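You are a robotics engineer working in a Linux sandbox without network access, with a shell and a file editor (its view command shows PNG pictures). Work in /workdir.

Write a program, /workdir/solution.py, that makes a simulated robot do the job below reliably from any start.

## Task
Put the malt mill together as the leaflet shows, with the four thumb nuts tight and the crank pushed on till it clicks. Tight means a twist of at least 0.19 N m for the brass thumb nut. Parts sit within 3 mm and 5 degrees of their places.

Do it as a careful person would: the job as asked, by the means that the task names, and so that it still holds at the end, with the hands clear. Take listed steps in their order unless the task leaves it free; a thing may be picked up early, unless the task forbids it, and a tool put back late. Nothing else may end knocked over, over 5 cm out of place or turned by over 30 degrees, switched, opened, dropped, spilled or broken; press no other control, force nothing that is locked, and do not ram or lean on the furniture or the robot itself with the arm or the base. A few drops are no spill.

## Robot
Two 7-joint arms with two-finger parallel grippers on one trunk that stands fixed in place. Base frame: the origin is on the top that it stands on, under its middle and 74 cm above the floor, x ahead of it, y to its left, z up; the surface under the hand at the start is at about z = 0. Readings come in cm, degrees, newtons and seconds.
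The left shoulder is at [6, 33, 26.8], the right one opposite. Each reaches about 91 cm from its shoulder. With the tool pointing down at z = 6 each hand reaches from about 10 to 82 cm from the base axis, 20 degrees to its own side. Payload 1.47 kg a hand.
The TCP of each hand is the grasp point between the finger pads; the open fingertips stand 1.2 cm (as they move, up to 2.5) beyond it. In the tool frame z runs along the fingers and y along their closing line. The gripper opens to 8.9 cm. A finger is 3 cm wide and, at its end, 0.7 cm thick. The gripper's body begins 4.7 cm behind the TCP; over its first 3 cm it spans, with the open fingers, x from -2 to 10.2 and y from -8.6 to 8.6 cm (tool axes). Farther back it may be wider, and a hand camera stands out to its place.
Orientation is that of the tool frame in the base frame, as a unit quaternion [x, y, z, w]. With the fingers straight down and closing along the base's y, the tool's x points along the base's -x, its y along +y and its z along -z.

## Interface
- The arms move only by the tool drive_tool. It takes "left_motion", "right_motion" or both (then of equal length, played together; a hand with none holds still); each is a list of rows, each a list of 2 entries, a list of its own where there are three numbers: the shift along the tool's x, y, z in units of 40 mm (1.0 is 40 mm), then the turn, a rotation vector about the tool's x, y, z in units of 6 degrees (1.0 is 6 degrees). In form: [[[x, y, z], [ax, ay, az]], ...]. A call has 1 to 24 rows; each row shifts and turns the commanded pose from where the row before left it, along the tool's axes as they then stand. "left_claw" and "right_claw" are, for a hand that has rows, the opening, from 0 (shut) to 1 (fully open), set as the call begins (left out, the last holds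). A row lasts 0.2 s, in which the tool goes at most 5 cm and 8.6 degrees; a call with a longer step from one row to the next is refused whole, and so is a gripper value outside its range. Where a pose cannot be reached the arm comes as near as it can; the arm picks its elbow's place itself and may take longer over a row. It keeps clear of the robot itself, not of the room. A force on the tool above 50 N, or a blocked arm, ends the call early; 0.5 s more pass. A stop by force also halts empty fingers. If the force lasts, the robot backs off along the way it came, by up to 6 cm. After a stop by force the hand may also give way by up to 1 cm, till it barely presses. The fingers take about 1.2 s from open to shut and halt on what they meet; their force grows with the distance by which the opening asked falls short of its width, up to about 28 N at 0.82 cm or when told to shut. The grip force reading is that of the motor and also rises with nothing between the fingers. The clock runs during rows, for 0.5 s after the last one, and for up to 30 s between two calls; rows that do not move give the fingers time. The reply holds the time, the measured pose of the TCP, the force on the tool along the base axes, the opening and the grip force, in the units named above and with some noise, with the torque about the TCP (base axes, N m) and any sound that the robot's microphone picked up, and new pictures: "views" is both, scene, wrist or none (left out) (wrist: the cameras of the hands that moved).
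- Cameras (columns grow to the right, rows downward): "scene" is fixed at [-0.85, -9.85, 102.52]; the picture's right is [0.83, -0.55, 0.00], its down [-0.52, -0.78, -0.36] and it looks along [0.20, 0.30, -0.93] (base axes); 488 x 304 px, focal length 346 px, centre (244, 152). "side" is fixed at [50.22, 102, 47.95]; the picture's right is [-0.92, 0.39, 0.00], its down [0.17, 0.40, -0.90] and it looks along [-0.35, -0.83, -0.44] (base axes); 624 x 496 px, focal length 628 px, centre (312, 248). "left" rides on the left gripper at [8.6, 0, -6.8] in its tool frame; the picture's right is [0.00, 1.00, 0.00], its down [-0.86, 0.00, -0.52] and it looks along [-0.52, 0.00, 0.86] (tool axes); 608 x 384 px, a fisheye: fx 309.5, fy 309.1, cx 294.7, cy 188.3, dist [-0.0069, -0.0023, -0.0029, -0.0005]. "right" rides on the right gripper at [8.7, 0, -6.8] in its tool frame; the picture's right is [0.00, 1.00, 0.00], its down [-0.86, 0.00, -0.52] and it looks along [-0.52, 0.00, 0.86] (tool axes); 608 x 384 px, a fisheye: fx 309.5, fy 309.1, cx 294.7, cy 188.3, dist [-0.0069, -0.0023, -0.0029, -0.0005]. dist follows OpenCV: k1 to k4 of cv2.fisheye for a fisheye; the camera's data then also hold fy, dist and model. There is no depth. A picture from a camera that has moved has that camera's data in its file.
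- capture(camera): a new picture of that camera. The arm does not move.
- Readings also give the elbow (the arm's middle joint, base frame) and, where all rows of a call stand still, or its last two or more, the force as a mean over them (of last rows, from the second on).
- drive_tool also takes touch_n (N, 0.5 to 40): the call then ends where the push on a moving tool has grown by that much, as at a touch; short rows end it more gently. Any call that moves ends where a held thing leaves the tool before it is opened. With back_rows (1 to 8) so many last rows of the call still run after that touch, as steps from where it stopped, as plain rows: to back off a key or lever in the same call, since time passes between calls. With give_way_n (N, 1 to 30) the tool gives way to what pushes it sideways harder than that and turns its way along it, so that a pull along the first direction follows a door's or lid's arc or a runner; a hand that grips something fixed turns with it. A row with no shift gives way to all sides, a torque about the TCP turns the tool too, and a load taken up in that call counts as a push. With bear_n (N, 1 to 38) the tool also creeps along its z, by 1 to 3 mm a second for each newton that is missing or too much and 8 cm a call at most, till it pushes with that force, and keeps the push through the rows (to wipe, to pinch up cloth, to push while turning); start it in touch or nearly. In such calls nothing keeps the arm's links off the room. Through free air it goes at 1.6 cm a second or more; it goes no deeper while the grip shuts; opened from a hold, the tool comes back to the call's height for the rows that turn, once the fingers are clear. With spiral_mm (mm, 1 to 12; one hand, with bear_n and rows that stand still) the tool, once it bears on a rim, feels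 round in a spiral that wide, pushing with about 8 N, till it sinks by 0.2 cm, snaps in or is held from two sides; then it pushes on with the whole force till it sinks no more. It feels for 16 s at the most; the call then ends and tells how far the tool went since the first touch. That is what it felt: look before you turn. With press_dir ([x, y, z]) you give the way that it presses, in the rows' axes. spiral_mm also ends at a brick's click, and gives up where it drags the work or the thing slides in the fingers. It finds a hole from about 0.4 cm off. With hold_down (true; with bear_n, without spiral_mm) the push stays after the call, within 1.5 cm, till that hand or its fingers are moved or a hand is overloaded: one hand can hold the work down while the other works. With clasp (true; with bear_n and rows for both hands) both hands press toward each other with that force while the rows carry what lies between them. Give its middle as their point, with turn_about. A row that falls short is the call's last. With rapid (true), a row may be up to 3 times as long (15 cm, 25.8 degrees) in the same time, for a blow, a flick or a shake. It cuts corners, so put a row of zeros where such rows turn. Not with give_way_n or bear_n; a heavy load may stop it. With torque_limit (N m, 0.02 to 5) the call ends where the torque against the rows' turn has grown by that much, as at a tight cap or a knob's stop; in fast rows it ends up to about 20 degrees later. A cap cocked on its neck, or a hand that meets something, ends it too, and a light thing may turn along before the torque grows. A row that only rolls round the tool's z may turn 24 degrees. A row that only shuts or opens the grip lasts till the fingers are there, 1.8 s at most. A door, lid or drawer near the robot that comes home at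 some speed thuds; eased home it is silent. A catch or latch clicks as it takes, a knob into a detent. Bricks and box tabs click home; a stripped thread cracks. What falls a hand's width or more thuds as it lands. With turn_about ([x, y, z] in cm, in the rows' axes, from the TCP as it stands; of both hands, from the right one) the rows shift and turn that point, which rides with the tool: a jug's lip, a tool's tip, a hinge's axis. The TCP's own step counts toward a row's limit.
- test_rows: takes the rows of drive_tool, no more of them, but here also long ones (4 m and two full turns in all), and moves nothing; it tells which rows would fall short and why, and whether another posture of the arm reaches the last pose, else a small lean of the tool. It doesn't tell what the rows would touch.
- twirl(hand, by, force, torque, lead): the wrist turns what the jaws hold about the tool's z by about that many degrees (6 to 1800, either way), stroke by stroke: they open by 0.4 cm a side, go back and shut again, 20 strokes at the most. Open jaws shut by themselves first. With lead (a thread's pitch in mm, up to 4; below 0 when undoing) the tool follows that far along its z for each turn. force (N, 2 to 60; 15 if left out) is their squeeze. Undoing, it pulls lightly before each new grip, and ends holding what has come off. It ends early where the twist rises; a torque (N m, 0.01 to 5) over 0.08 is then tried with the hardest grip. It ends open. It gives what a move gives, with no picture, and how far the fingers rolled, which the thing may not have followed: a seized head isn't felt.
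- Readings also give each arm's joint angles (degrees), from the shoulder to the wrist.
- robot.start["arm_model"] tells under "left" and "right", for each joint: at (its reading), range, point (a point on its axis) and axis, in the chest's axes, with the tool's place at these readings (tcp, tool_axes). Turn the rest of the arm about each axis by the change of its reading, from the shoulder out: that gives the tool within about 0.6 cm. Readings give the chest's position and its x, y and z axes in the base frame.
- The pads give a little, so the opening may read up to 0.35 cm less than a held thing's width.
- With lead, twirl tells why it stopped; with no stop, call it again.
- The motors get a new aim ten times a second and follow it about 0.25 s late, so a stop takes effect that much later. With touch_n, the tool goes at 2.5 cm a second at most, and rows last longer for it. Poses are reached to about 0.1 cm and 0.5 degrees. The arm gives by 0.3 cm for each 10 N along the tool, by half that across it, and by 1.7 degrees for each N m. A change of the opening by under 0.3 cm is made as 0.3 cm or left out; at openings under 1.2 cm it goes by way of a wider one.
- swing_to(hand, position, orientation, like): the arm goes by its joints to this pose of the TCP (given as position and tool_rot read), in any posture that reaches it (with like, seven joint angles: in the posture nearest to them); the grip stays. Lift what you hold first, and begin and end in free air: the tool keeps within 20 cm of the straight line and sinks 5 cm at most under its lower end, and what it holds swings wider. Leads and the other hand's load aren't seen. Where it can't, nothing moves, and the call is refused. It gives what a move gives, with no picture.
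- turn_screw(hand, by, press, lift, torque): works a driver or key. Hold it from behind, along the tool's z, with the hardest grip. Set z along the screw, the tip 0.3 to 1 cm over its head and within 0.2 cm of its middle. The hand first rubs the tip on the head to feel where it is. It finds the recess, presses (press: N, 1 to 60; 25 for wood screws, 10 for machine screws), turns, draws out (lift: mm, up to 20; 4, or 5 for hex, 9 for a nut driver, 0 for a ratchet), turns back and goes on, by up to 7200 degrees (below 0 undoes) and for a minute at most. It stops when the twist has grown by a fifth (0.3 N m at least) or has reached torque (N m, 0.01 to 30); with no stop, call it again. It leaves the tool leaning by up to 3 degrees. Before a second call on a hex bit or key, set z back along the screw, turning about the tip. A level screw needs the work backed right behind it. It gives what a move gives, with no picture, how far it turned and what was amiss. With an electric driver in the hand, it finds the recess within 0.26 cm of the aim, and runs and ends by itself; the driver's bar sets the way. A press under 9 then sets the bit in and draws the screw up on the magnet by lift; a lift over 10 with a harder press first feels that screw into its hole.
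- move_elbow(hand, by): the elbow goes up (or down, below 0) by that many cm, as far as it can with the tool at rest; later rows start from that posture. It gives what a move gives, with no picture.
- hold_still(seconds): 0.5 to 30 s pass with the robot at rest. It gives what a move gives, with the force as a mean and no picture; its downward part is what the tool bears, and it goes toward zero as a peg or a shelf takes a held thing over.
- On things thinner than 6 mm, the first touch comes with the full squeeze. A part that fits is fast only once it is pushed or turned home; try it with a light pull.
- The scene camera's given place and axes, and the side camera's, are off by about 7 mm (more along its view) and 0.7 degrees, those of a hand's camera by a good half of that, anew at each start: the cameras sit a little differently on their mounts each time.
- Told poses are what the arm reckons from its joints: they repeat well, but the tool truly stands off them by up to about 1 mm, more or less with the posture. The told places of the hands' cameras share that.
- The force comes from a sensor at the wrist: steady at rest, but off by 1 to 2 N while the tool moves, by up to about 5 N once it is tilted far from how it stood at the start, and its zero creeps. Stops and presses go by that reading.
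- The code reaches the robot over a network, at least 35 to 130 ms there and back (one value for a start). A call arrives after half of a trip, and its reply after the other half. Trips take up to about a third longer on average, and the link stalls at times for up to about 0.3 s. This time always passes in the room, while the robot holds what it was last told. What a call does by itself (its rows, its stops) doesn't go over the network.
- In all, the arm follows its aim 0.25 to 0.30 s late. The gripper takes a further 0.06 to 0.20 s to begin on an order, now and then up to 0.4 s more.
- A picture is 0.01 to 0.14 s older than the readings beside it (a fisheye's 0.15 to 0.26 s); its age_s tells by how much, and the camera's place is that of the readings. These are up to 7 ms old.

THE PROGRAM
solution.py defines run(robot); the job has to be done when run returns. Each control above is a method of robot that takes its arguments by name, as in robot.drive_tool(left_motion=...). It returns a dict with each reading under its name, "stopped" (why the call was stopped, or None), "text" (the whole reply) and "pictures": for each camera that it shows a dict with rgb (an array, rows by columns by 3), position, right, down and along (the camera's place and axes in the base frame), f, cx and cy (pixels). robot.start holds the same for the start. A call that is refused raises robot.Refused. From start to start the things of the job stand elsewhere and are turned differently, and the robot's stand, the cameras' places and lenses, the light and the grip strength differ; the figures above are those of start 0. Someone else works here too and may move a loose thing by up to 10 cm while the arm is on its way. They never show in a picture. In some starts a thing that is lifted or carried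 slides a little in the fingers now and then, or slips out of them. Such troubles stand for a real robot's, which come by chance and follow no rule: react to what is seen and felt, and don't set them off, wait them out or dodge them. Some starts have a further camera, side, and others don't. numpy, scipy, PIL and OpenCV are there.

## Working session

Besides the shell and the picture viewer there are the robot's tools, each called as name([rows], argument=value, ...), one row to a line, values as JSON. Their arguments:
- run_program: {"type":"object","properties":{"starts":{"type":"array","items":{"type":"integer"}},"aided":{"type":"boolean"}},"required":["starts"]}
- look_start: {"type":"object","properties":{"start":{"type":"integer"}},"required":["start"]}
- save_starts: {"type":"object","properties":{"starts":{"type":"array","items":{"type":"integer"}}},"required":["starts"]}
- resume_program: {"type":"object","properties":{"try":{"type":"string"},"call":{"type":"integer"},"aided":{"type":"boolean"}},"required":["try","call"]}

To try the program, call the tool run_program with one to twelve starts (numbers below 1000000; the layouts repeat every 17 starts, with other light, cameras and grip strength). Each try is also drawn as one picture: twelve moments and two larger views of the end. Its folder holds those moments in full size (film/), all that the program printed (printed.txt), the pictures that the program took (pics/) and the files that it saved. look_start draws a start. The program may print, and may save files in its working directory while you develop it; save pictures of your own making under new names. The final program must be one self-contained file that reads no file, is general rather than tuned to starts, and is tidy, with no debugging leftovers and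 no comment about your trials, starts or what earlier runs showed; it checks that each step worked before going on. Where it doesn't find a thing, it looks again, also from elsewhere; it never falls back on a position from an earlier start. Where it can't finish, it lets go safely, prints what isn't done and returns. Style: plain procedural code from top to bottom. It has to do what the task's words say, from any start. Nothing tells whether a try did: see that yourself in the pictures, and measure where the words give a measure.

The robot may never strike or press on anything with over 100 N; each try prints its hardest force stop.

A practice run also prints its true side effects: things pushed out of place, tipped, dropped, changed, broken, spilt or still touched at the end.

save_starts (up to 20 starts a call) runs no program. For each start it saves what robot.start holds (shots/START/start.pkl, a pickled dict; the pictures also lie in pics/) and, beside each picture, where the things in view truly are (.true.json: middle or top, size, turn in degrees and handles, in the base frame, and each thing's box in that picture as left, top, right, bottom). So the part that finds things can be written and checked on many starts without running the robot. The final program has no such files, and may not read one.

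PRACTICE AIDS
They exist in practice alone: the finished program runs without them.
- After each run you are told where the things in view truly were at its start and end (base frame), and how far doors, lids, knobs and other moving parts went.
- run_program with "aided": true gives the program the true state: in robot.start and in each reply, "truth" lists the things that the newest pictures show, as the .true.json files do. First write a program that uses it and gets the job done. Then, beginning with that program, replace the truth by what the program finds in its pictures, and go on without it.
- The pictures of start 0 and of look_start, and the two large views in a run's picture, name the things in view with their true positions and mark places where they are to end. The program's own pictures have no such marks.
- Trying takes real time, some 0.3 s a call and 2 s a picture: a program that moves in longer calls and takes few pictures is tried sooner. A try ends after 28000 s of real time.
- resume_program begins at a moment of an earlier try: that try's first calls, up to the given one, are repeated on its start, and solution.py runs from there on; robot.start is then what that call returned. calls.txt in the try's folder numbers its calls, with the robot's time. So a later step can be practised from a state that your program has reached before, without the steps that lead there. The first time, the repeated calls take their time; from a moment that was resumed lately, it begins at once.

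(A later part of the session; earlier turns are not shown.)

run_program(starts=[274,275,276,277,278,279,280,281,282,283,284,285])

```text
start 274: the program ran to its end; ended at 1349 s after 720 calls; force stops 0; side effects: none; picture: runs/041_start274/film.png
truly, at the start (base frame, cm): mill frame middle [22.4, 28.0, 7.3], turned -85.0 degrees; bronze bearing block middle [13.6, 40.1, 1.1], turned -88.0 degrees; black bearing bar middle [32.6, 40.0, 1.4], turned -86.0 degrees; bronze bearing block middle [33.6, 46.3, 1.1], turned -93.0 degrees; black bearing bar middle [42.3, 58.3, 1.4], turned 166.0 degrees; long drive roller middle [19.6, -3.7, 2.2], turned -175.0 degrees; short idler roller middle [26.5, -1.9, 2.2], turned -175.0 degrees; grain hopper middle [19.3, 58.0, 5.0], turned -14.0 degrees; brass thumb nut middle [7.6, 23.1, 0.9], turned -161.0 degrees; brass thumb nut middle [29.9, 15.4, 0.9], turned 59.0 degrees; brass thumb nut middle [10.4, 0.6, 0.9], turned -173.0 degrees; brass thumb nut middle [37.0, 26.1, 0.9], turned 178.0 degrees; red handled crank middle [40.1, 6.8, 1.2], turned 20.0 degrees; red banded airlock middle [42.2, 73.5, 5.5], turned 90.0 degrees; mill leaflet middle [58.8, 26.3, 13.3], turned -87.0 degrees; roller cradle middle [22.9, -2.2, 1.1], turned -85.0 degrees
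truly, at the end (base frame, cm): mill frame middle [28.9, 18.7, 7.3], turned -43.0 degrees; bronze bearing block middle [24.5, 22.8, 9.9], turned -43.0 degrees; black bearing bar middle [24.5, 22.8, 12.4], turned -43.0 degrees; bronze bearing block middle [33.3, 14.7, 9.9], turned -43.0 degrees; black bearing bar middle [33.3, 14.7, 12.4], turned 137.0 degrees; long drive roller middle [28.6, 16.9, 11.0], turned -133.0 degrees; short idler roller middle [29.9, 20.0, 11.0], turned -133.0 degrees; grain hopper middle [29.0, 18.8, 17.6], turned -42.0 degrees; brass thumb nut middle [30.0, 11.1, 13.4], turned 145.0 degrees; brass thumb nut middle [21.2, 19.2, 13.4], turned 51.0 degrees; brass thumb nut middle [27.8, 26.3, 13.4], turned 120.0 degrees; brass thumb nut middle [36.5, 18.1, 13.4], turned 139.0 degrees; red handled crank middle [37.9, 8.1, 7.3], turned -133.0 degrees; yellow bung middle [20.7, 73.5, 1.6], turned 90.0 degrees; red bung middle [20.7, 80.5, 1.6], turned 90.0 degrees; blue dust cap middle [28.0, 73.5, 0.6], turned 90.0 degrees
Mishap: the block has slipped out of the fingers
The mill is put together.

start 275: the program ran to its end; ended at 1078 s after 625 calls; force stops 0; side effects: none; picture: runs/041_start275/film.png
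truly, at the start (base frame, cm): mill frame middle [18.4, 19.1, 7.3], turned 93.0 degrees; bronze bearing block middle [23.7, 40.8, 1.1], turned 50.0 degrees; black bearing bar middle [33.7, 28.5, 1.4], turned -123.0 degrees; bronze bearing block middle [42.6, 32.9, 1.1], turned -177.0 degrees; black bearing bar middle [40.1, 16.1, 1.4], turned -62.0 degrees; long drive roller middle [21.6, -8.0, 2.2], turned -178.0 degrees; short idler roller middle [28.5, -6.6, 2.2], turned -178.0 degrees; grain hopper middle [30.0, 53.9, 5.0], turned -178.0 degrees; brass thumb nut middle [43.5, 22.7, 0.9], turned -11.0 degrees; brass thumb nut middle [37.0, 37.1, 0.9], turned -95.0 degrees; brass thumb nut middle [12.6, 4.6, 0.9], turned 84.0 degrees; brass thumb nut middle [29.4, 7.4, 0.9], turned -82.0 degrees; red handled crank middle [38.9, 1.8, 1.2], turned -2.0 degrees; yellow bung middle [20.7, 68.5, 1.6], turned 90.0 degrees; red bung middle [20.7, 75.5, 1.6], turned 90.0 degrees; blue bung middle [20.7, 82.5, 1.6], turned 90.0 degrees
truly, at the end (base frame, cm): mill frame middle [26.9, 15.0, 7.3], turned -61.0 degrees; bronze bearing block middle [29.9, 9.8, 9.9], turned 120.0 degrees; black bearing bar middle [29.9, 9.8, 12.4], turned -60.0 degrees; bronze bearing block middle [24.0, 20.2, 9.9], turned 120.0 degrees; black bearing bar middle [24.0, 20.4, 12.4], turned -61.0 degrees; long drive roller middle [26.1, 13.4, 11.0], turned -151.0 degrees; short idler roller middle [28.3, 15.8, 11.0], turned -151.0 degrees; grain hopper middle [26.9, 15.0, 17.6], turned 119.0 degrees; brass thumb nut middle [25.6, 7.4, 13.4], turned -70.0 degrees; brass thumb nut middle [34.0, 12.1, 13.4], turned 59.0 degrees; brass thumb nut middle [19.7, 17.9, 13.4], turned -55.0 degrees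; red handled crank middle [32.3, 2.2, 7.3], turned -152.0 degrees; red bung middle [20.7, 75.5, 1.6], turned 90.0 degrees; yellow bung middle [20.7, 68.5, 1.6], turned 90.0 degrees; blue bung middle [20.7, 82.5, 1.6], turned 90.0 degrees; yellow dust cap middle [28.0, 75.5, 0.6], turned 90.0 degrees
The mill is put together.

start 276: the program ran to its end; ended at 1101 s after 588 calls; force stops 0; side effects: none; picture: runs/041_start276/film.png
truly, at the start (base frame, cm): mill frame middle [28.5, 20.1, 7.3], turned -93.0 degrees; bronze bearing block middle [6.5, 19.6, 1.1], turned -142.0 degrees; black bearing bar middle [37.0, 36.0, 1.4], turned -46.0 degrees; bronze bearing block middle [20.9, 38.3, 1.1], turned 25.0 degrees; black bearing bar middle [42.5, 10.0, 1.4], turned -31.0 degrees; long drive roller middle [18.2, -10.6, 2.2], turned -170.0 degrees; short idler roller middle [24.9, -8.2, 2.2], turned -170.0 degrees; grain hopper middle [34.4, 55.3, 5.0], turned 155.0 degrees; brass thumb nut middle [15.0, 25.2, 0.9], turned 175.0 degrees; brass thumb nut middle [44.2, 26.5, 0.9], turned -106.0 degrees; brass thumb nut middle [51.8, -3.8, 0.9], turned 4.0 degrees; brass thumb nut middle [12.6, 5.1, 0.9], turned -86.0 degrees; red handled crank middle [35.2, -9.4, 1.2], turned -2.0 degrees; mill leaflet middle [59.1, 22.0, 13.3], turned -90.0 degrees; red banded airlock middle [42.2, 68.5, 5.5], turned 90.0 degrees; roller cradle middle [21.4, -8.8, 1.1], turned -80.0 degrees
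truly, at the end (base frame, cm): mill frame middle [29.0, 15.2, 7.3], turned -60.0 degrees; bronze bearing block middle [26.0, 20.3, 9.9], turned 120.0 degrees; black bearing bar middle [26.0, 20.3, 12.4], turned -60.0 degrees; bronze bearing block middle [32.0, 10.0, 9.9], turned -60.0 degrees; black bearing bar middle [32.1, 10.0, 12.4], turned -60.0 degrees; long drive roller middle [28.2, 13.4, 11.0], turned -150.0 degrees; short idler roller middle [30.3, 16.0, 11.0], turned -150.0 degrees; grain hopper middle [28.9, 15.2, 17.6], turned 120.0 degrees; brass thumb nut middle [30.2, 22.8, 13.4], turned 145.0 degrees; brass thumb nut middle [36.2, 12.4, 13.4], turned -129.0 degrees; brass thumb nut middle [27.9, 7.6, 13.4], turned -53.0 degrees; brass thumb nut middle [21.9, 17.9, 13.4], turned -83.0 degrees; red handled crank middle [34.6, 2.4, 7.3], turned -150.0 degrees; yellow dust cap middle [28.0, 75.5, 0.6], turned 90.0 degrees; blue dust cap middle [28.0, 68.5, 0.6], turned 90.0 degrees; white airlock bell middle [34.7, 75.5, 2.1], turned 90.0 degrees
The mill is put together.

start 277: the program ran to its end; ended at 1170 s after 621 calls; force stops 0; side effects: none; picture: runs/041_start277/film.png
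truly, at the start (base frame, cm): mill frame middle [25.5, 13.3, 7.3], turned -174.0 degrees; bronze bearing block middle [29.3, 29.8, 1.1], turned -5.0 degrees; black bearing bar middle [42.1, 17.8, 1.4], turned -171.0 degrees; bronze bearing block middle [33.5, 39.9, 1.1], turned -89.0 degrees; black bearing bar middle [41.8, 51.5, 1.4], turned -1.0 degrees; long drive roller middle [21.0, -9.4, 2.2], turned -167.0 degrees; short idler roller middle [27.6, -6.7, 2.2], turned -167.0 degrees; grain hopper middle [29.0, 54.1, 5.0], turned -118.0 degrees; brass thumb nut middle [20.3, 35.4, 0.9], turned -107.0 degrees; brass thumb nut middle [12.3, 19.7, 0.9], turned -63.0 degrees; brass thumb nut middle [40.7, 6.7, 0.9], turned 167.0 degrees; brass thumb nut middle [7.7, -0.3, 0.9], turned -142.0 degrees; red handled crank middle [40.0, -3.0, 1.2], turned 4.0 degrees; mill leaflet middle [56.5, 15.9, 13.3], turned -90.0 degrees; red banded airlock middle [42.2, 68.5, 5.5], turned 90.0 degrees; roller cradle middle [24.1, -7.5, 1.1], turned -77.0 degrees
truly, at the end (base frame, cm): mill frame middle [28.2, 16.0, 7.3], turned -60.0 degrees; bronze bearing block middle [25.2, 21.3, 9.9], turned 120.0 degrees; black bearing bar middle [25.2, 21.3, 12.4], turned 120.0 degrees; bronze bearing block middle [31.2, 10.9, 9.9], turned -60.0 degrees; black bearing bar middle [31.3, 10.9, 12.4], turned -60.0 degrees; long drive roller middle [27.4, 14.4, 11.0], turned -150.0 degrees; short idler roller middle [29.6, 17.0, 11.0], turned -150.0 degrees; grain hopper middle [28.2, 16.0, 17.6], turned -60.0 degrees; brass thumb nut middle [27.0, 8.4, 13.4], turned 165.0 degrees; brass thumb nut middle [35.3, 13.3, 13.4], turned -89.0 degrees; brass thumb nut middle [21.0, 18.8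, 13.4], turned -154.0 degrees; brass thumb nut middle [29.3, 23.6, 13.4], turned -112.0 degrees; red handled crank middle [33.9, 3.4, 7.3], turned 30.0 degrees; yellow bung middle [20.7, 68.5, 1.6], turned 90.0 degrees; blue bung middle [20.7, 82.5, 1.6], turned 90.0 degrees; yellow dust cap middle [28.0, 75.5, 0.6], turned 90.0 degrees
Mishap: the block is not where it was
The mill is put together.

start 278: the program ran to its end; ended at 1231 s after 701 calls; force stops 0; side effects: none; picture: runs/041_start278/film.png
truly, at the start (base frame, cm): mill frame middle [21.4, 24.7, 7.3], turned -97.0 degrees; bronze bearing block middle [33.8, 28.8, 1.1], turned 6.0 degrees; black bearing bar middle [18.6, 51.5, 1.4], turned -163.0 degrees; bronze bearing block middle [7.8, 19.7, 1.1], turned 16.0 degrees; black bearing bar middle [31.6, 40.6, 1.4], turned -102.0 degrees; long drive roller middle [10.3, -4.9, 2.2], turned -173.0 degrees; short idler roller middle [17.1, -2.8, 2.2], turned -173.0 degrees; grain hopper middle [38.3, 56.5, 5.0], turned 6.0 degrees; brass thumb nut middle [39.9, 26.9, 0.9], turned -146.0 degrees; brass thumb nut middle [27.8, 8.7, 0.9], turned -25.0 degrees; brass thumb nut middle [45.3, -1.6, 0.9], turned -3.0 degrees; brass thumb nut middle [5.6, 9.9, 0.9], turned 134.0 degrees; red handled crank middle [37.6, 7.7, 1.2], turned 2.0 degrees; red banded airlock middle [37.2, 73.5, 5.5], turned 90.0 degrees; mill leaflet middle [55.3, 24.2, 13.3], turned -90.0 degrees; white airlock bell middle [29.7, 73.5, 2.1], turned 90.0 degrees
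truly, at the end (base frame, cm): mill frame middle [28.0, 14.1, 7.3], turned -60.0 degrees; bronze bearing block middle [31.0, 9.0, 9.9], turned 121.0 degrees; black bearing bar middle [31.1, 8.9, 12.4], turned 121.0 degrees; bronze bearing block middle [25.0, 19.3, 9.9], turned -59.0 degrees; black bearing bar middle [25.0, 19.3, 12.4], turned -59.0 degrees; long drive roller middle [27.2, 12.4, 11.0], turned -150.0 degrees; short idler roller middle [29.4, 14.9, 11.0], turned -150.0 degrees; grain hopper middle [28.0, 14.0, 17.6], turned 120.0 degrees; brass thumb nut middle [29.1, 21.7, 13.4], turned -172.0 degrees; brass thumb nut middle [20.8, 16.8, 13.4], turned 5.0 degrees; brass thumb nut middle [26.8, 6.5, 13.4], turned 33.0 degrees; brass thumb nut middle [35.1, 11.3, 13.4], turned 26.0 degrees; red handled crank middle [33.6, 1.3, 7.3], turned -150.0 degrees; red banded airlock middle [37.2, 73.5, 5.5], turned 90.0 degrees; blue banded airlock middle [37.2, 80.5, 5.5], turned 90.0 degrees; airlock stand middle [37.2, 80.5, 1.8], turned -90.0 degrees
Mishap: the block is not where it was
Mishap: stopped (left hand): the held thing left the tool; the commanded pose is now the measured one
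The mill is put together.

start 279: the program ran to its end; ended at 1221 s after 691 calls; force stops 0; side effects: none; picture: runs/041_start279/film.png
truly, at the start (base frame, cm): mill frame middle [27.7, 27.0, 7.3], turned -93.0 degrees; bronze bearing block middle [15.9, 41.8, 1.1], turned -118.0 degrees; black bearing bar middle [31.1, 44.4, 1.4], turned -86.0 degrees; bronze bearing block middle [42.5, 19.9, 1.1], turned -23.0 degrees; black bearing bar middle [45.8, 50.5, 1.4], turned -4.0 degrees; long drive roller middle [21.6, 0.2, 2.2], turned -179.0 degrees; short idler roller middle [28.6, 1.5, 2.2], turned -179.0 degrees; grain hopper middle [29.9, 56.9, 5.0], turned 177.0 degrees; brass thumb nut middle [31.6, 14.7, 0.9], turned 136.0 degrees; brass thumb nut middle [12.1, 13.7, 0.9], turned 133.0 degrees; brass thumb nut middle [41.2, 41.5, 0.9], turned 159.0 degrees; brass thumb nut middle [7.0, 8.2, 0.9], turned 63.0 degrees; red handled crank middle [39.9, -2.8, 1.2], turned -15.0 degrees; mill leaflet middle [59.1, 27.0, 13.3], turned -90.0 degrees; roller cradle middle [25.0, 1.4, 1.1], turned -89.0 degrees; red banded airlock middle [42.2, 73.5, 5.5], turned 90.0 degrees
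truly, at the end (base frame, cm): mill frame middle [33.1, 24.0, 7.3], turned -66.0 degrees; bronze bearing block middle [35.6, 18.5, 9.9], turned -66.0 degrees; black bearing bar middle [35.6, 18.5, 12.4], turned 114.0 degrees; bronze bearing block middle [30.7, 29.4, 9.9], turned -66.0 degrees; black bearing bar middle [30.7, 29.5, 12.4], turned -66.0 degrees; long drive roller middle [32.2, 22.4, 11.0], turned -156.0 degrees; short idler roller middle [34.6, 24.6, 11.0], turned -156.0 degrees; grain hopper middle [33.0, 24.0, 17.6], turned 114.0 degrees; brass thumb nut middle [40.0, 20.5, 13.4], turned -135.0 degrees; brass thumb nut middle [31.2, 16.6, 13.4], turned 48.0 degrees; brass thumb nut middle [26.3, 27.5, 13.4], turned 96.0 degrees; brass thumb nut middle [35.1, 31.4, 13.4], turned 88.0 degrees; red handled crank middle [37.3, 10.7, 7.3], turned -157.0 degrees; blue dust cap middle [28.0, 73.5, 0.6], turned 90.0 degrees; yellow dust cap middle [28.0, 80.5, 0.6], turned 90.0 degrees; white airlock bell middle [34.7, 73.5, 2.1], turned 90.0 degrees
The mill is put together.

start 280: the program ran to its end; ended at 1631 s after 822 calls; force stops 0; side effects: none; picture: runs/041_start280/film.png
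truly, at the start (base frame, cm): mill frame middle [26.6, 27.1, 7.3], turned 116.0 degrees; bronze bearing block middle [6.7, 40.8, 1.1], turned -80.0 degrees; black bearing bar middle [36.4, 45.1, 1.4], turned -117.0 degrees; bronze bearing block middle [7.3, 20.5, 1.1], turned 179.0 degrees; black bearing bar middle [10.2, 49.0, 1.4], turned 91.0 degrees; long drive roller middle [14.7, 2.4, 2.2], turned -180.0 degrees; short idler roller middle [21.7, 3.7, 2.2], turned -180.0 degrees; grain hopper middle [37.8, 60.0, 5.0], turned -26.0 degrees; brass thumb nut middle [-1.8, 7.4, 0.9], turned 107.0 degrees; brass thumb nut middle [43.1, 0.8, 0.9], turned 53.0 degrees; brass thumb nut middle [32.6, 7.3, 0.9], turned -3.0 degrees; brass thumb nut middle [28.8, 12.5, 0.9], turned -77.0 degrees; red handled crank middle [32.7, -3.7, 1.2], turned 9.0 degrees; mill leaflet middle [54.1, 27.0, 13.3], turned -90.0 degrees; roller cradle middle [18.1, 3.7, 1.1], turned -90.0 degrees; red banded airlock middle [37.2, 73.5, 5.5], turned 90.0 degrees
truly, at the end (base frame, cm): mill frame middle [32.0, 21.1, 7.3], turned -78.0 degrees; bronze bearing block middle [33.3, 15.3, 9.9], turned 102.0 degrees; black bearing bar middle [30.9, 26.9, 12.4], turned -78.0 degrees; bronze bearing block middle [30.9, 27.0, 9.9], turned 102.0 degrees; black bearing bar middle [33.3, 15.2, 12.4], turned 102.0 degrees; long drive roller middle [30.7, 19.7, 11.0], turned -168.0 degrees; short idler roller middle [33.6, 21.5, 11.0], turned -168.0 degrees; grain hopper middle [32.0, 21.1, 17.6], turned -78.0 degrees; brass thumb nut middle [35.5, 27.9, 13.4], turned 152.0 degrees; brass thumb nut middle [38.0, 16.2, 13.4], turned 30.0 degrees; brass thumb nut middle [28.6, 14.2, 13.4], turned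 10.0 degrees; brass thumb nut middle [26.1, 26.0, 13.4], turned -64.0 degrees; red handled crank middle [33.3, 7.2, 7.3], turned 12.0 degrees; yellow bung middle [15.7, 73.5, 1.6], turned 90.0 degrees; red banded airlock middle [37.2, 73.7, 5.5], turned 88.0 degrees; white airlock bell middle [29.7, 73.5, 2.1], turned 90.0 degrees
Mishap: the nut is not where it was
Mishap: the block has slipped out of the fingers
Mishap: the hopper has slipped out of the fingers
Mishap: stopped (right hand): the held thing left the tool; the commanded pose is now the measured one
The mill is put together.

start 281: the program ran to its end; ended at 1066 s after 597 calls; force stops 0; side effects: none; picture: runs/041_start281/film.png
truly, at the start (base frame, cm): mill frame middle [30.4, 18.0, 7.3], turned -96.0 degrees; bronze bearing block middle [11.9, 12.1, 1.1], turned -58.0 degrees; black bearing bar middle [36.8, 35.3, 1.4], turned -67.0 degrees; bronze bearing block middle [21.7, 36.5, 1.1], turned -87.0 degrees; black bearing bar middle [37.2, 47.6, 1.4], turned 178.0 degrees; long drive roller middle [21.4, -10.8, 2.2], turned 179.0 degrees; short idler roller middle [28.4, -9.8, 2.2], turned 179.0 degrees; grain hopper middle [22.2, 51.3, 5.0], turned 17.0 degrees; brass thumb nut middle [13.1, -16.0, 0.9], turned -108.0 degrees; brass thumb nut middle [36.4, -1.5, 0.9], turned -164.0 degrees; brass thumb nut middle [36.3, -14.4, 0.9], turned -81.0 degrees; brass thumb nut middle [43.6, 13.2, 0.9], turned -78.0 degrees; red handled crank middle [48.1, -8.8, 1.2], turned -13.0 degrees; mill leaflet middle [58.8, 23.9, 13.3], turned -88.0 degrees; roller cradle middle [24.9, -9.7, 1.1], turned -91.0 degrees; red banded airlock middle [42.2, 63.5, 5.5], turned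 90.0 degrees
truly, at the end (base frame, cm): mill frame middle [29.1, 15.1, 7.3], turned -60.0 degrees; bronze bearing block middle [26.1, 20.3, 9.9], turned -60.0 degrees; black bearing bar middle [26.2, 20.3, 12.4], turned -60.0 degrees; bronze bearing block middle [32.2, 10.0, 9.9], turned -59.0 degrees; black bearing bar middle [32.3, 9.9, 12.4], turned -59.0 degrees; long drive roller middle [28.4, 13.4, 11.0], turned -149.0 degrees; short idler roller middle [30.5, 16.0, 11.0], turned -149.0 degrees; grain hopper middle [29.2, 15.0, 17.6], turned -60.0 degrees; brass thumb nut middle [30.3, 22.7, 13.4], turned -75.0 degrees; brass thumb nut middle [36.3, 12.3, 13.4], turned 172.0 degrees; brass thumb nut middle [22.0, 17.8, 13.4], turned -43.0 degrees; brass thumb nut middle [28.0, 7.5, 13.4], turned 116.0 degrees; red handled crank middle [34.9, 2.4, 7.3], turned -150.0 degrees; blue bung middle [20.7, 77.5, 1.6], turned 90.0 degrees; yellow bung middle [20.7, 63.5, 1.6], turned 90.0 degrees; red dust cap middle [28.0, 77.5, 0.6], turned 90.0 degrees
The mill is put together.

start 282: the program ran to its end; ended at 1038 s after 562 calls; force stops 0; side effects: none; picture: runs/041_start282/film.png
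truly, at the start (base frame, cm): mill frame middle [29.7, 16.7, 7.3], turned -94.0 degrees; bronze bearing block middle [13.5, 10.7, 1.1], turned 17.0 degrees; black bearing bar middle [39.1, 30.7, 1.4], turned -78.0 degrees; bronze bearing block middle [5.1, 20.8, 1.1], turned 79.0 degrees; black bearing bar middle [37.9, 36.1, 1.4], turned -85.0 degrees; long drive roller middle [13.6, -13.7, 2.2], turned -179.0 degrees; short idler roller middle [20.6, -12.4, 2.2], turned -179.0 degrees; grain hopper middle [37.3, 46.9, 5.0], turned -11.0 degrees; brass thumb nut middle [18.1, 1.0, 0.9], turned -102.0 degrees; brass thumb nut middle [45.9, 15.5, 0.9], turned -94.0 degrees; brass thumb nut middle [39.9, -2.6, 0.9], turned 123.0 degrees; brass thumb nut middle [40.9, 14.1, 0.9], turned -176.0 degrees; red handled crank middle [30.7, -12.9, 1.2], turned 12.0 degrees; mill leaflet middle [60.1, 14.6, 13.3], turned -89.0 degrees
truly, at the end (base frame, cm): mill frame middle [28.0, 13.1, 7.3], turned -66.0 degrees; bronze bearing block middle [25.5, 18.6, 9.9], turned 114.0 degrees; black bearing bar middle [25.5, 18.6, 12.4], turned -66.0 degrees; bronze bearing block middle [30.5, 7.7, 9.9], turned -66.0 degrees; black bearing bar middle [30.5, 7.7, 12.4], turned -66.0 degrees; long drive roller middle [27.0, 11.6, 11.0], turned -156.0 degrees; short idler roller middle [29.4, 13.9, 11.0], turned -156.0 degrees; grain hopper middle [28.0, 13.0, 17.6], turned -65.0 degrees; brass thumb nut middle [21.1, 16.6, 13.4], turned -104.0 degrees; brass thumb nut middle [29.9, 20.5, 13.4], turned -96.0 degrees; brass thumb nut middle [34.8, 9.6, 13.4], turned 93.0 degrees; brass thumb nut middle [26.0, 5.6, 13.4], turned 122.0 degrees; red handled crank middle [32.4, -0.1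, 7.3], turned 25.0 degrees; blue bung middle [20.7, 77.5, 1.6], turned 90.0 degrees; yellow dust cap middle [28.0, 70.5, 0.6], turned 90.0 degrees; white airlock bell middle [34.7, 70.5, 2.1], turned 90.0 degrees
The mill is put together.

start 283: the program ran to its end; ended at 1234 s after 678 calls; force stops 0; side effects: none; picture: runs/041_start283/film.png
truly, at the start (base frame, cm): mill frame middle [22.5, 23.0, 7.3], turned 82.0 degrees; bronze bearing block middle [23.1, 36.5, 1.1], turned -92.0 degrees; black bearing bar middle [36.5, 10.0, 1.4], turned -155.0 degrees; bronze bearing block middle [22.5, 41.2, 1.1], turned -99.0 degrees; black bearing bar middle [40.9, 31.6, 1.4], turned -136.0 degrees; long drive roller middle [20.8, -6.7, 2.2], turned -165.0 degrees; short idler roller middle [27.2, -3.8, 2.2], turned -165.0 degrees; grain hopper middle [22.7, 54.5, 5.0], turned 28.0 degrees; brass thumb nut middle [24.9, 10.4, 0.9], turned -116.0 degrees; brass thumb nut middle [38.2, 20.9, 0.9], turned 164.0 degrees; brass thumb nut middle [43.9, 21.3, 0.9], turned 53.0 degrees; brass thumb nut middle [11.3, 3.0, 0.9], turned 135.0 degrees; red handled crank middle [41.8, -8.2, 1.2], turned -20.0 degrees; mill leaflet middle [58.2, 22.2, 13.3], turned -88.0 degrees; roller cradle middle [23.8, -4.7, 1.1], turned -75.0 degrees; red banded airlock middle [42.2, 68.5, 5.5], turned 90.0 degrees
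truly, at the end (base frame, cm): mill frame middle [27.9, 17.1, 7.3], turned -49.0 degrees; bronze bearing block middle [24.0, 21.6, 9.9], turned -49.0 degrees; black bearing bar middle [24.0, 21.6, 12.4], turned 132.0 degrees; bronze bearing block middle [31.8, 12.6, 9.9], turned -49.0 degrees; black bearing bar middle [31.9, 12.6, 12.4], turned -49.0 degrees; long drive roller middle [27.4, 15.2, 11.0], turned -139.0 degrees; short idler roller middle [29.1, 18.2, 11.0], turned -139.0 degrees; grain hopper middle [27.8, 17.1, 17.6], turned -49.0 degrees; brass thumb nut middle [20.3, 18.4, 13.4], turned 170.0 degrees; brass thumb nut middle [28.3, 9.4, 13.4], turned 90.0 degrees; brass thumb nut middle [35.5, 15.7, 13.4], turned 71.0 degrees; red handled crank middle [35.8, 5.5, 7.3], turned -139.0 degrees; red bung middle [20.7, 75.5, 1.6], turned 90.0 degrees; yellow bung middle [20.7, 68.5, 1.6], turned 90.0 degrees; blue bung middle [20.7, 82.5, 1.6], turned 90.0 degrees; yellow dust cap middle [28.0, 75.5, 0.6], turned 90.0 degrees
The mill is put together.

start 284: the program ran to its end; ended at 1062 s after 596 calls; force stops 0; side effects: none; picture: runs/041_start284/film.png
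truly, at the start (base frame, cm): mill frame middle [26.8, 17.9, 7.3], turned 180.0 degrees; bronze bearing block middle [11.7, 17.4, 1.1], turned -17.0 degrees; black bearing bar middle [22.9, 35.0, 1.4], turned 83.0 degrees; bronze bearing block middle [14.6, 49.1, 1.1], turned -4.0 degrees; black bearing bar middle [46.4, 44.5, 1.4], turned 179.0 degrees; long drive roller middle [17.9, -7.3, 2.2], turned 178.0 degrees; short idler roller middle [24.9, -6.3, 2.2], turned 178.0 degrees; grain hopper middle [33.7, 48.8, 5.0], turned 63.0 degrees; brass thumb nut middle [34.2, 32.8, 0.9], turned -119.0 degrees; brass thumb nut middle [7.1, 3.6, 0.9], turned 80.0 degrees; brass thumb nut middle [31.2, -17.0, 0.9], turned 23.0 degrees; brass thumb nut middle [46.9, -3.8, 0.9], turned -16.0 degrees; red handled crank middle [37.1, -1.2, 1.2], turned 29.0 degrees; mill leaflet middle [59.4, 22.5, 13.3], turned -87.0 degrees; red banded airlock middle [42.2, 68.5, 5.5], turned 90.0 degrees; white airlock bell middle [34.7, 68.5, 2.1], turned 90.0 degrees
truly, at the end (base frame, cm): mill frame middle [28.9, 16.0, 7.3], turned -60.0 degrees; bronze bearing block middle [26.0, 21.1, 9.9], turned -60.0 degrees; black bearing bar middle [26.0, 21.2, 12.4], turned 120.0 degrees; bronze bearing block middle [32.0, 10.7, 9.9], turned -60.0 degrees; black bearing bar middle [32.0, 10.7, 12.4], turned 120.0 degrees; long drive roller middle [28.2, 14.2, 11.0], turned -150.0 degrees; short idler roller middle [30.5, 16.6, 11.0], turned -150.0 degrees; grain hopper middle [29.1, 15.9, 17.6], turned 120.0 degrees; brass thumb nut middle [27.8, 8.4, 13.4], turned -41.0 degrees; brass thumb nut middle [30.1, 23.6, 13.4], turned 56.0 degrees; brass thumb nut middle [36.1, 13.2, 13.4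], turned 28.0 degrees; brass thumb nut middle [21.8, 18.7, 13.4], turned 52.0 degrees; red handled crank middle [34.8, 3.2, 7.3], turned 31.0 degrees; yellow bung middle [20.7, 68.5, 1.6], turned 90.0 degrees; yellow dust cap middle [28.0, 75.5, 0.6], turned 90.0 degrees; blue dust cap middle [28.0, 68.5, 0.6], turned 90.0 degrees
The mill is put together.

start 285: the program ran to its end; ended at 1124 s after 628 calls; force stops 0; side effects: none; picture: runs/041_start285/film.png
truly, at the start (base frame, cm): mill frame middle [29.5, 12.9, 7.3], turned -178.0 degrees; bronze bearing block middle [21.5, 30.2, 1.1], turned -66.0 degrees; black bearing bar middle [35.8, 28.9, 1.4], turned -103.0 degrees; bronze bearing block middle [21.5, 40.2, 1.1], turned -105.0 degrees; black bearing bar middle [36.9, 36.6, 1.4], turned -88.0 degrees; long drive roller middle [22.2, -7.0, 2.2], turned 171.0 degrees; short idler roller middle [29.3, -7.0, 2.2], turned 171.0 degrees; grain hopper middle [25.0, 52.3, 5.0], turned -170.0 degrees; brass thumb nut middle [9.6, -0.9, 0.9], turned -168.0 degrees; brass thumb nut middle [5.2, 19.0, 0.9], turned 164.0 degrees; brass thumb nut middle [21.1, 23.7, 0.9], turned 90.0 degrees; brass thumb nut middle [14.5, 15.1, 0.9], turned -63.0 degrees; red handled crank middle [40.4, -9.3, 1.2], turned 17.0 degrees; mill leaflet middle [59.8, 23.2, 13.3], turned -88.0 degrees; red banded airlock middle [42.2, 68.5, 5.5], turned 90.0 degrees; roller cradle middle [25.8, -6.4, 1.1], turned -99.0 degrees
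truly, at the end (base frame, cm): mill frame middle [30.0, 15.0, 7.3], turned -59.0 degrees; bronze bearing block middle [26.9, 20.1, 9.9], turned -59.0 degrees; black bearing bar middle [27.0, 20.1, 12.4], turned -60.0 degrees; bronze bearing block middle [33.0, 9.8, 9.9], turned -60.0 degrees; black bearing bar middle [33.0, 9.9, 12.4], turned -60.0 degrees; long drive roller middle [29.1, 13.3, 11.0], turned -149.0 degrees; short idler roller middle [31.3, 15.8, 11.0], turned -149.0 degrees; grain hopper middle [29.9, 15.0, 17.6], turned 121.0 degrees; brass thumb nut middle [31.1, 22.6, 13.4], turned -167.0 degrees; brass thumb nut middle [37.2, 12.3, 13.4], turned 45.0 degrees; brass thumb nut middle [29.0, 7.4, 13.4], turned -14.0 degrees; brass thumb nut middle [22.9, 17.7, 13.4], turned -85.0 degrees; red handled crank middle [35.6, 2.3, 7.3], turned -151.0 degrees; blue dust cap middle [28.0, 68.5, 0.6], turned 90.0 degrees; white airlock bell middle [34.7, 75.5, 2.1], turned 90.0 degrees; white airlock bell middle [34.7, 68.5, 2.1], turned 90.0 degrees
Mishap: the nut is not where it was
The mill is put together.
```

```bash
cd /workdir; ls runs/041_start275 runs/041_start275/film; tail -3 runs/041_start275/calls.txt; tail -3 runs/041_start283/calls.txt
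```

```text
runs/041_start275:
calls.txt
film
film.png
pics
printed.txt
solution.py

runs/041_start275/film:
00_0s.png
01_35s.png
02_90s.png
03_139s.png
04_198s.png
05_274s.png
06_339s.png
07_475s.png
08_651s.png
09_846s.png
10_941s.png
11_1078s.png
623 1074.3 s drive_tool
624 1075.7 s drive_tool
625 1078.1 s swing_to
676 1229.8 s drive_tool
677 1231.2 s drive_tool
678 1233.7 s swing_to
```

View /workdir/runs/041_start275/film.png

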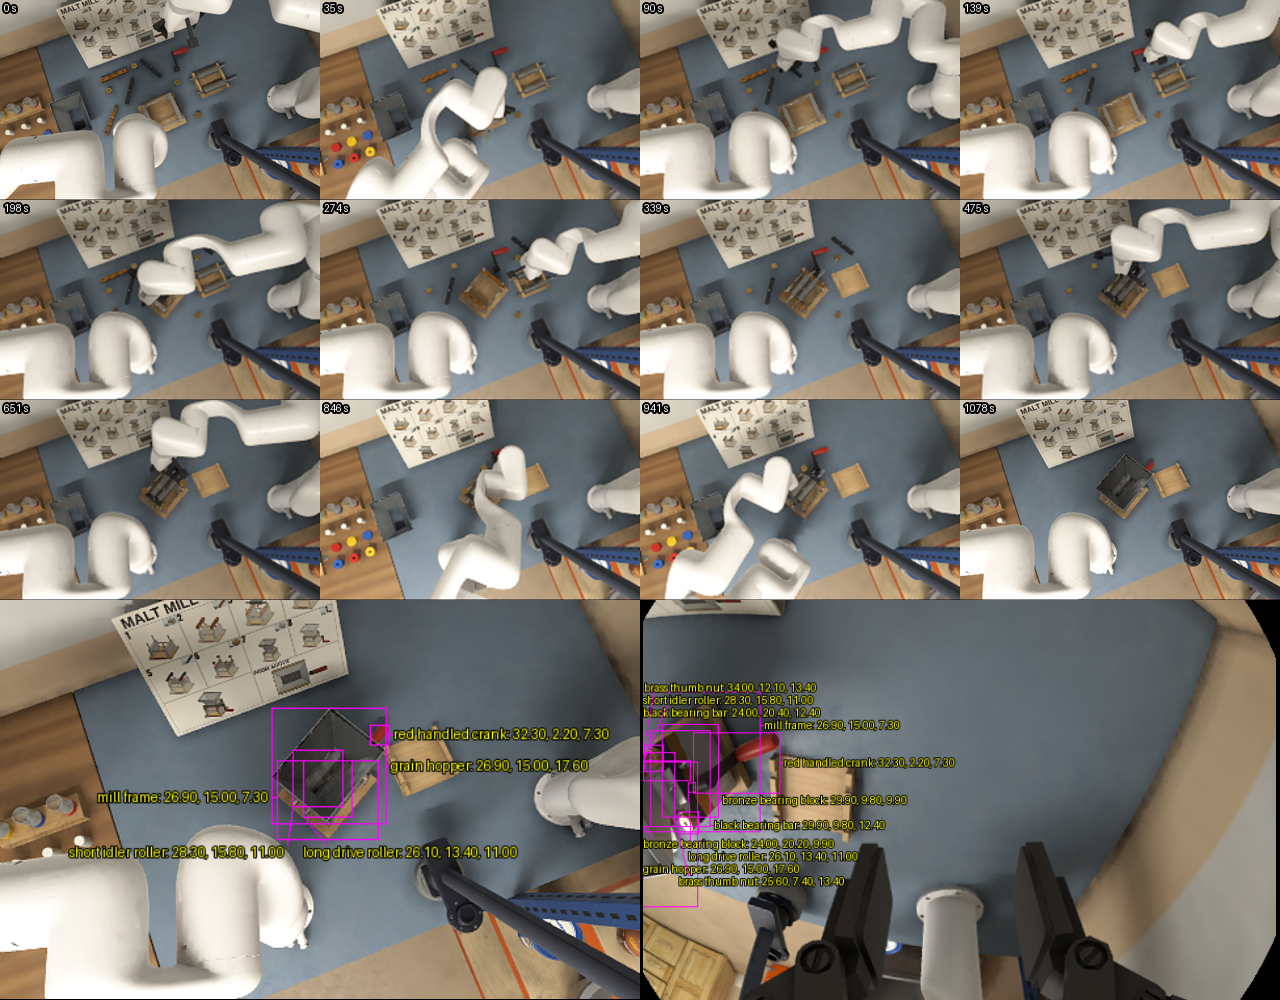

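View /workdir/runs/041_start283/film.png

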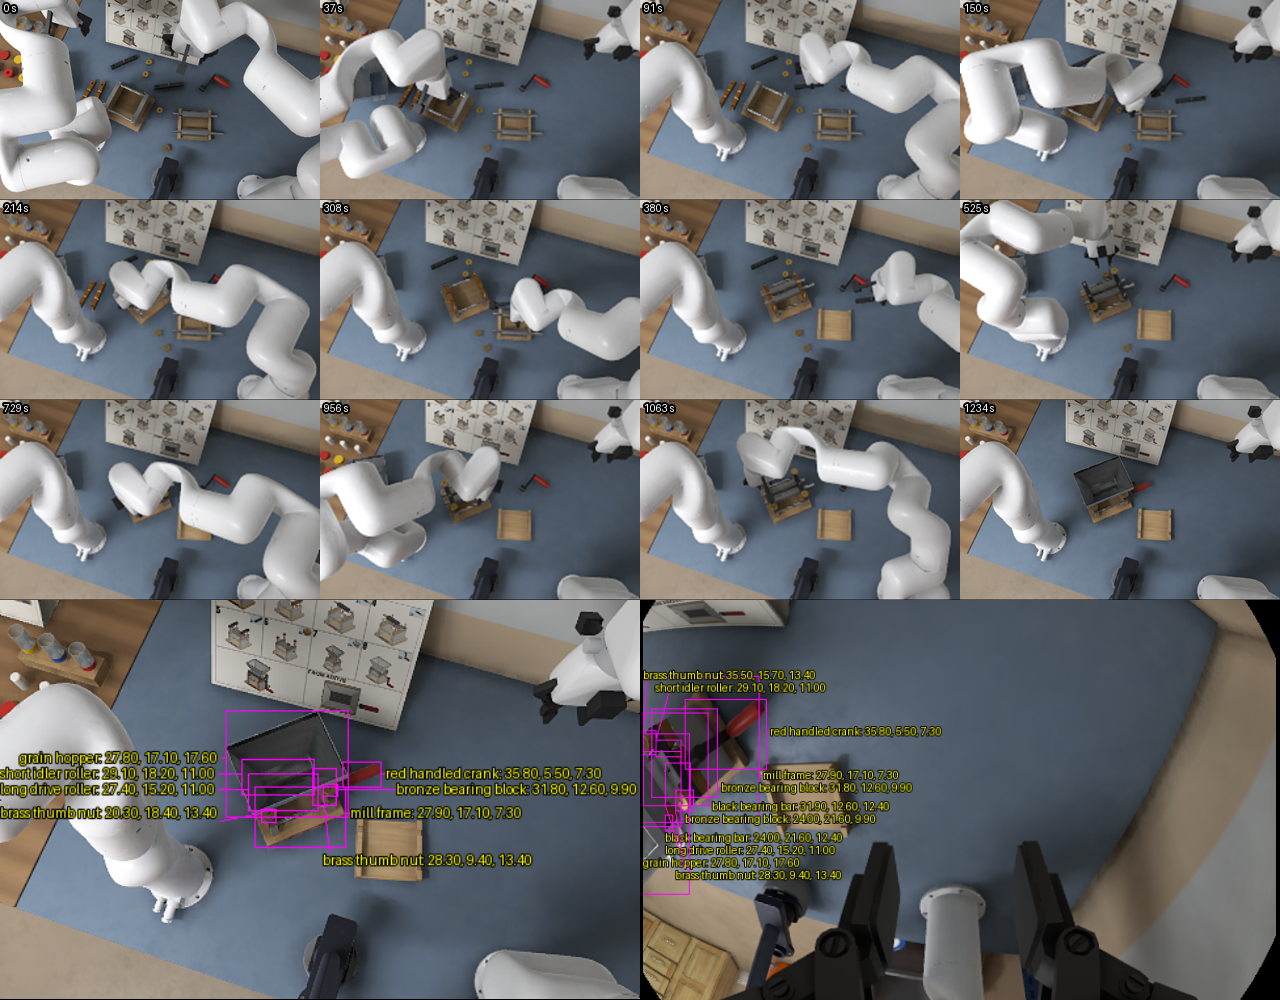

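```bash
cd /workdir; for s in 275 283; do ls runs/041_start$s/pics | grep png | tail -22 | tr '\n' ' '; echo; done; cat dev/mont.py | head -30
```

```text
334_left.png 340_left.png 343_left.png 348_left.png 352_left.png 355_left.png 361_left.png 364_left.png 369_left.png 374_right.png 429_right.png 489_left.png 543_left.png 593_left.png 596_left.png 602_left.png 604_left.png 609_left.png 615_right.png 618_right.png 624_right.png 626_right.png 
423_right.png 425_right.png 432_right.png 435_right.png 488_left.png 536_left.png 577_right.png 626_left.png 629_left.png 635_left.png 637_left.png 639_left.png 646_left.png 648_left.png 650_left.png 652_left.png 654_left.png 659_left.png 664_right.png 667_right.png 672_right.png 674_right.png 
import sys,cv2,numpy as np
out=sys.argv[1]; n=int(sys.argv[2]); s=float(sys.argv[3])
ims=[]
for f in sys.argv[4:]:
    im=cv2.imread(f); im=cv2.resize(im,None,fx=s,fy=s,interpolation=cv2.INTER_CUBIC if s>1 else cv2.INTER_AREA)
    cv2.putText(im,f[-28:],(3,14),0,0.45,(0,255,255),1); ims.append(im)
h=max(i.shape[0] for i in ims); w=max(i.shape[1] for i in ims)
R=(len(ims)+n-1)//n
M=np.zeros((R*h,n*w,3),np.uint8)
for k,i in enumerate(ims): M[k//n*h:k//n*h+i.shape[0],k%n*w:k%n*w+i.shape[1]]=i
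cv2.imwrite(out,M)
```

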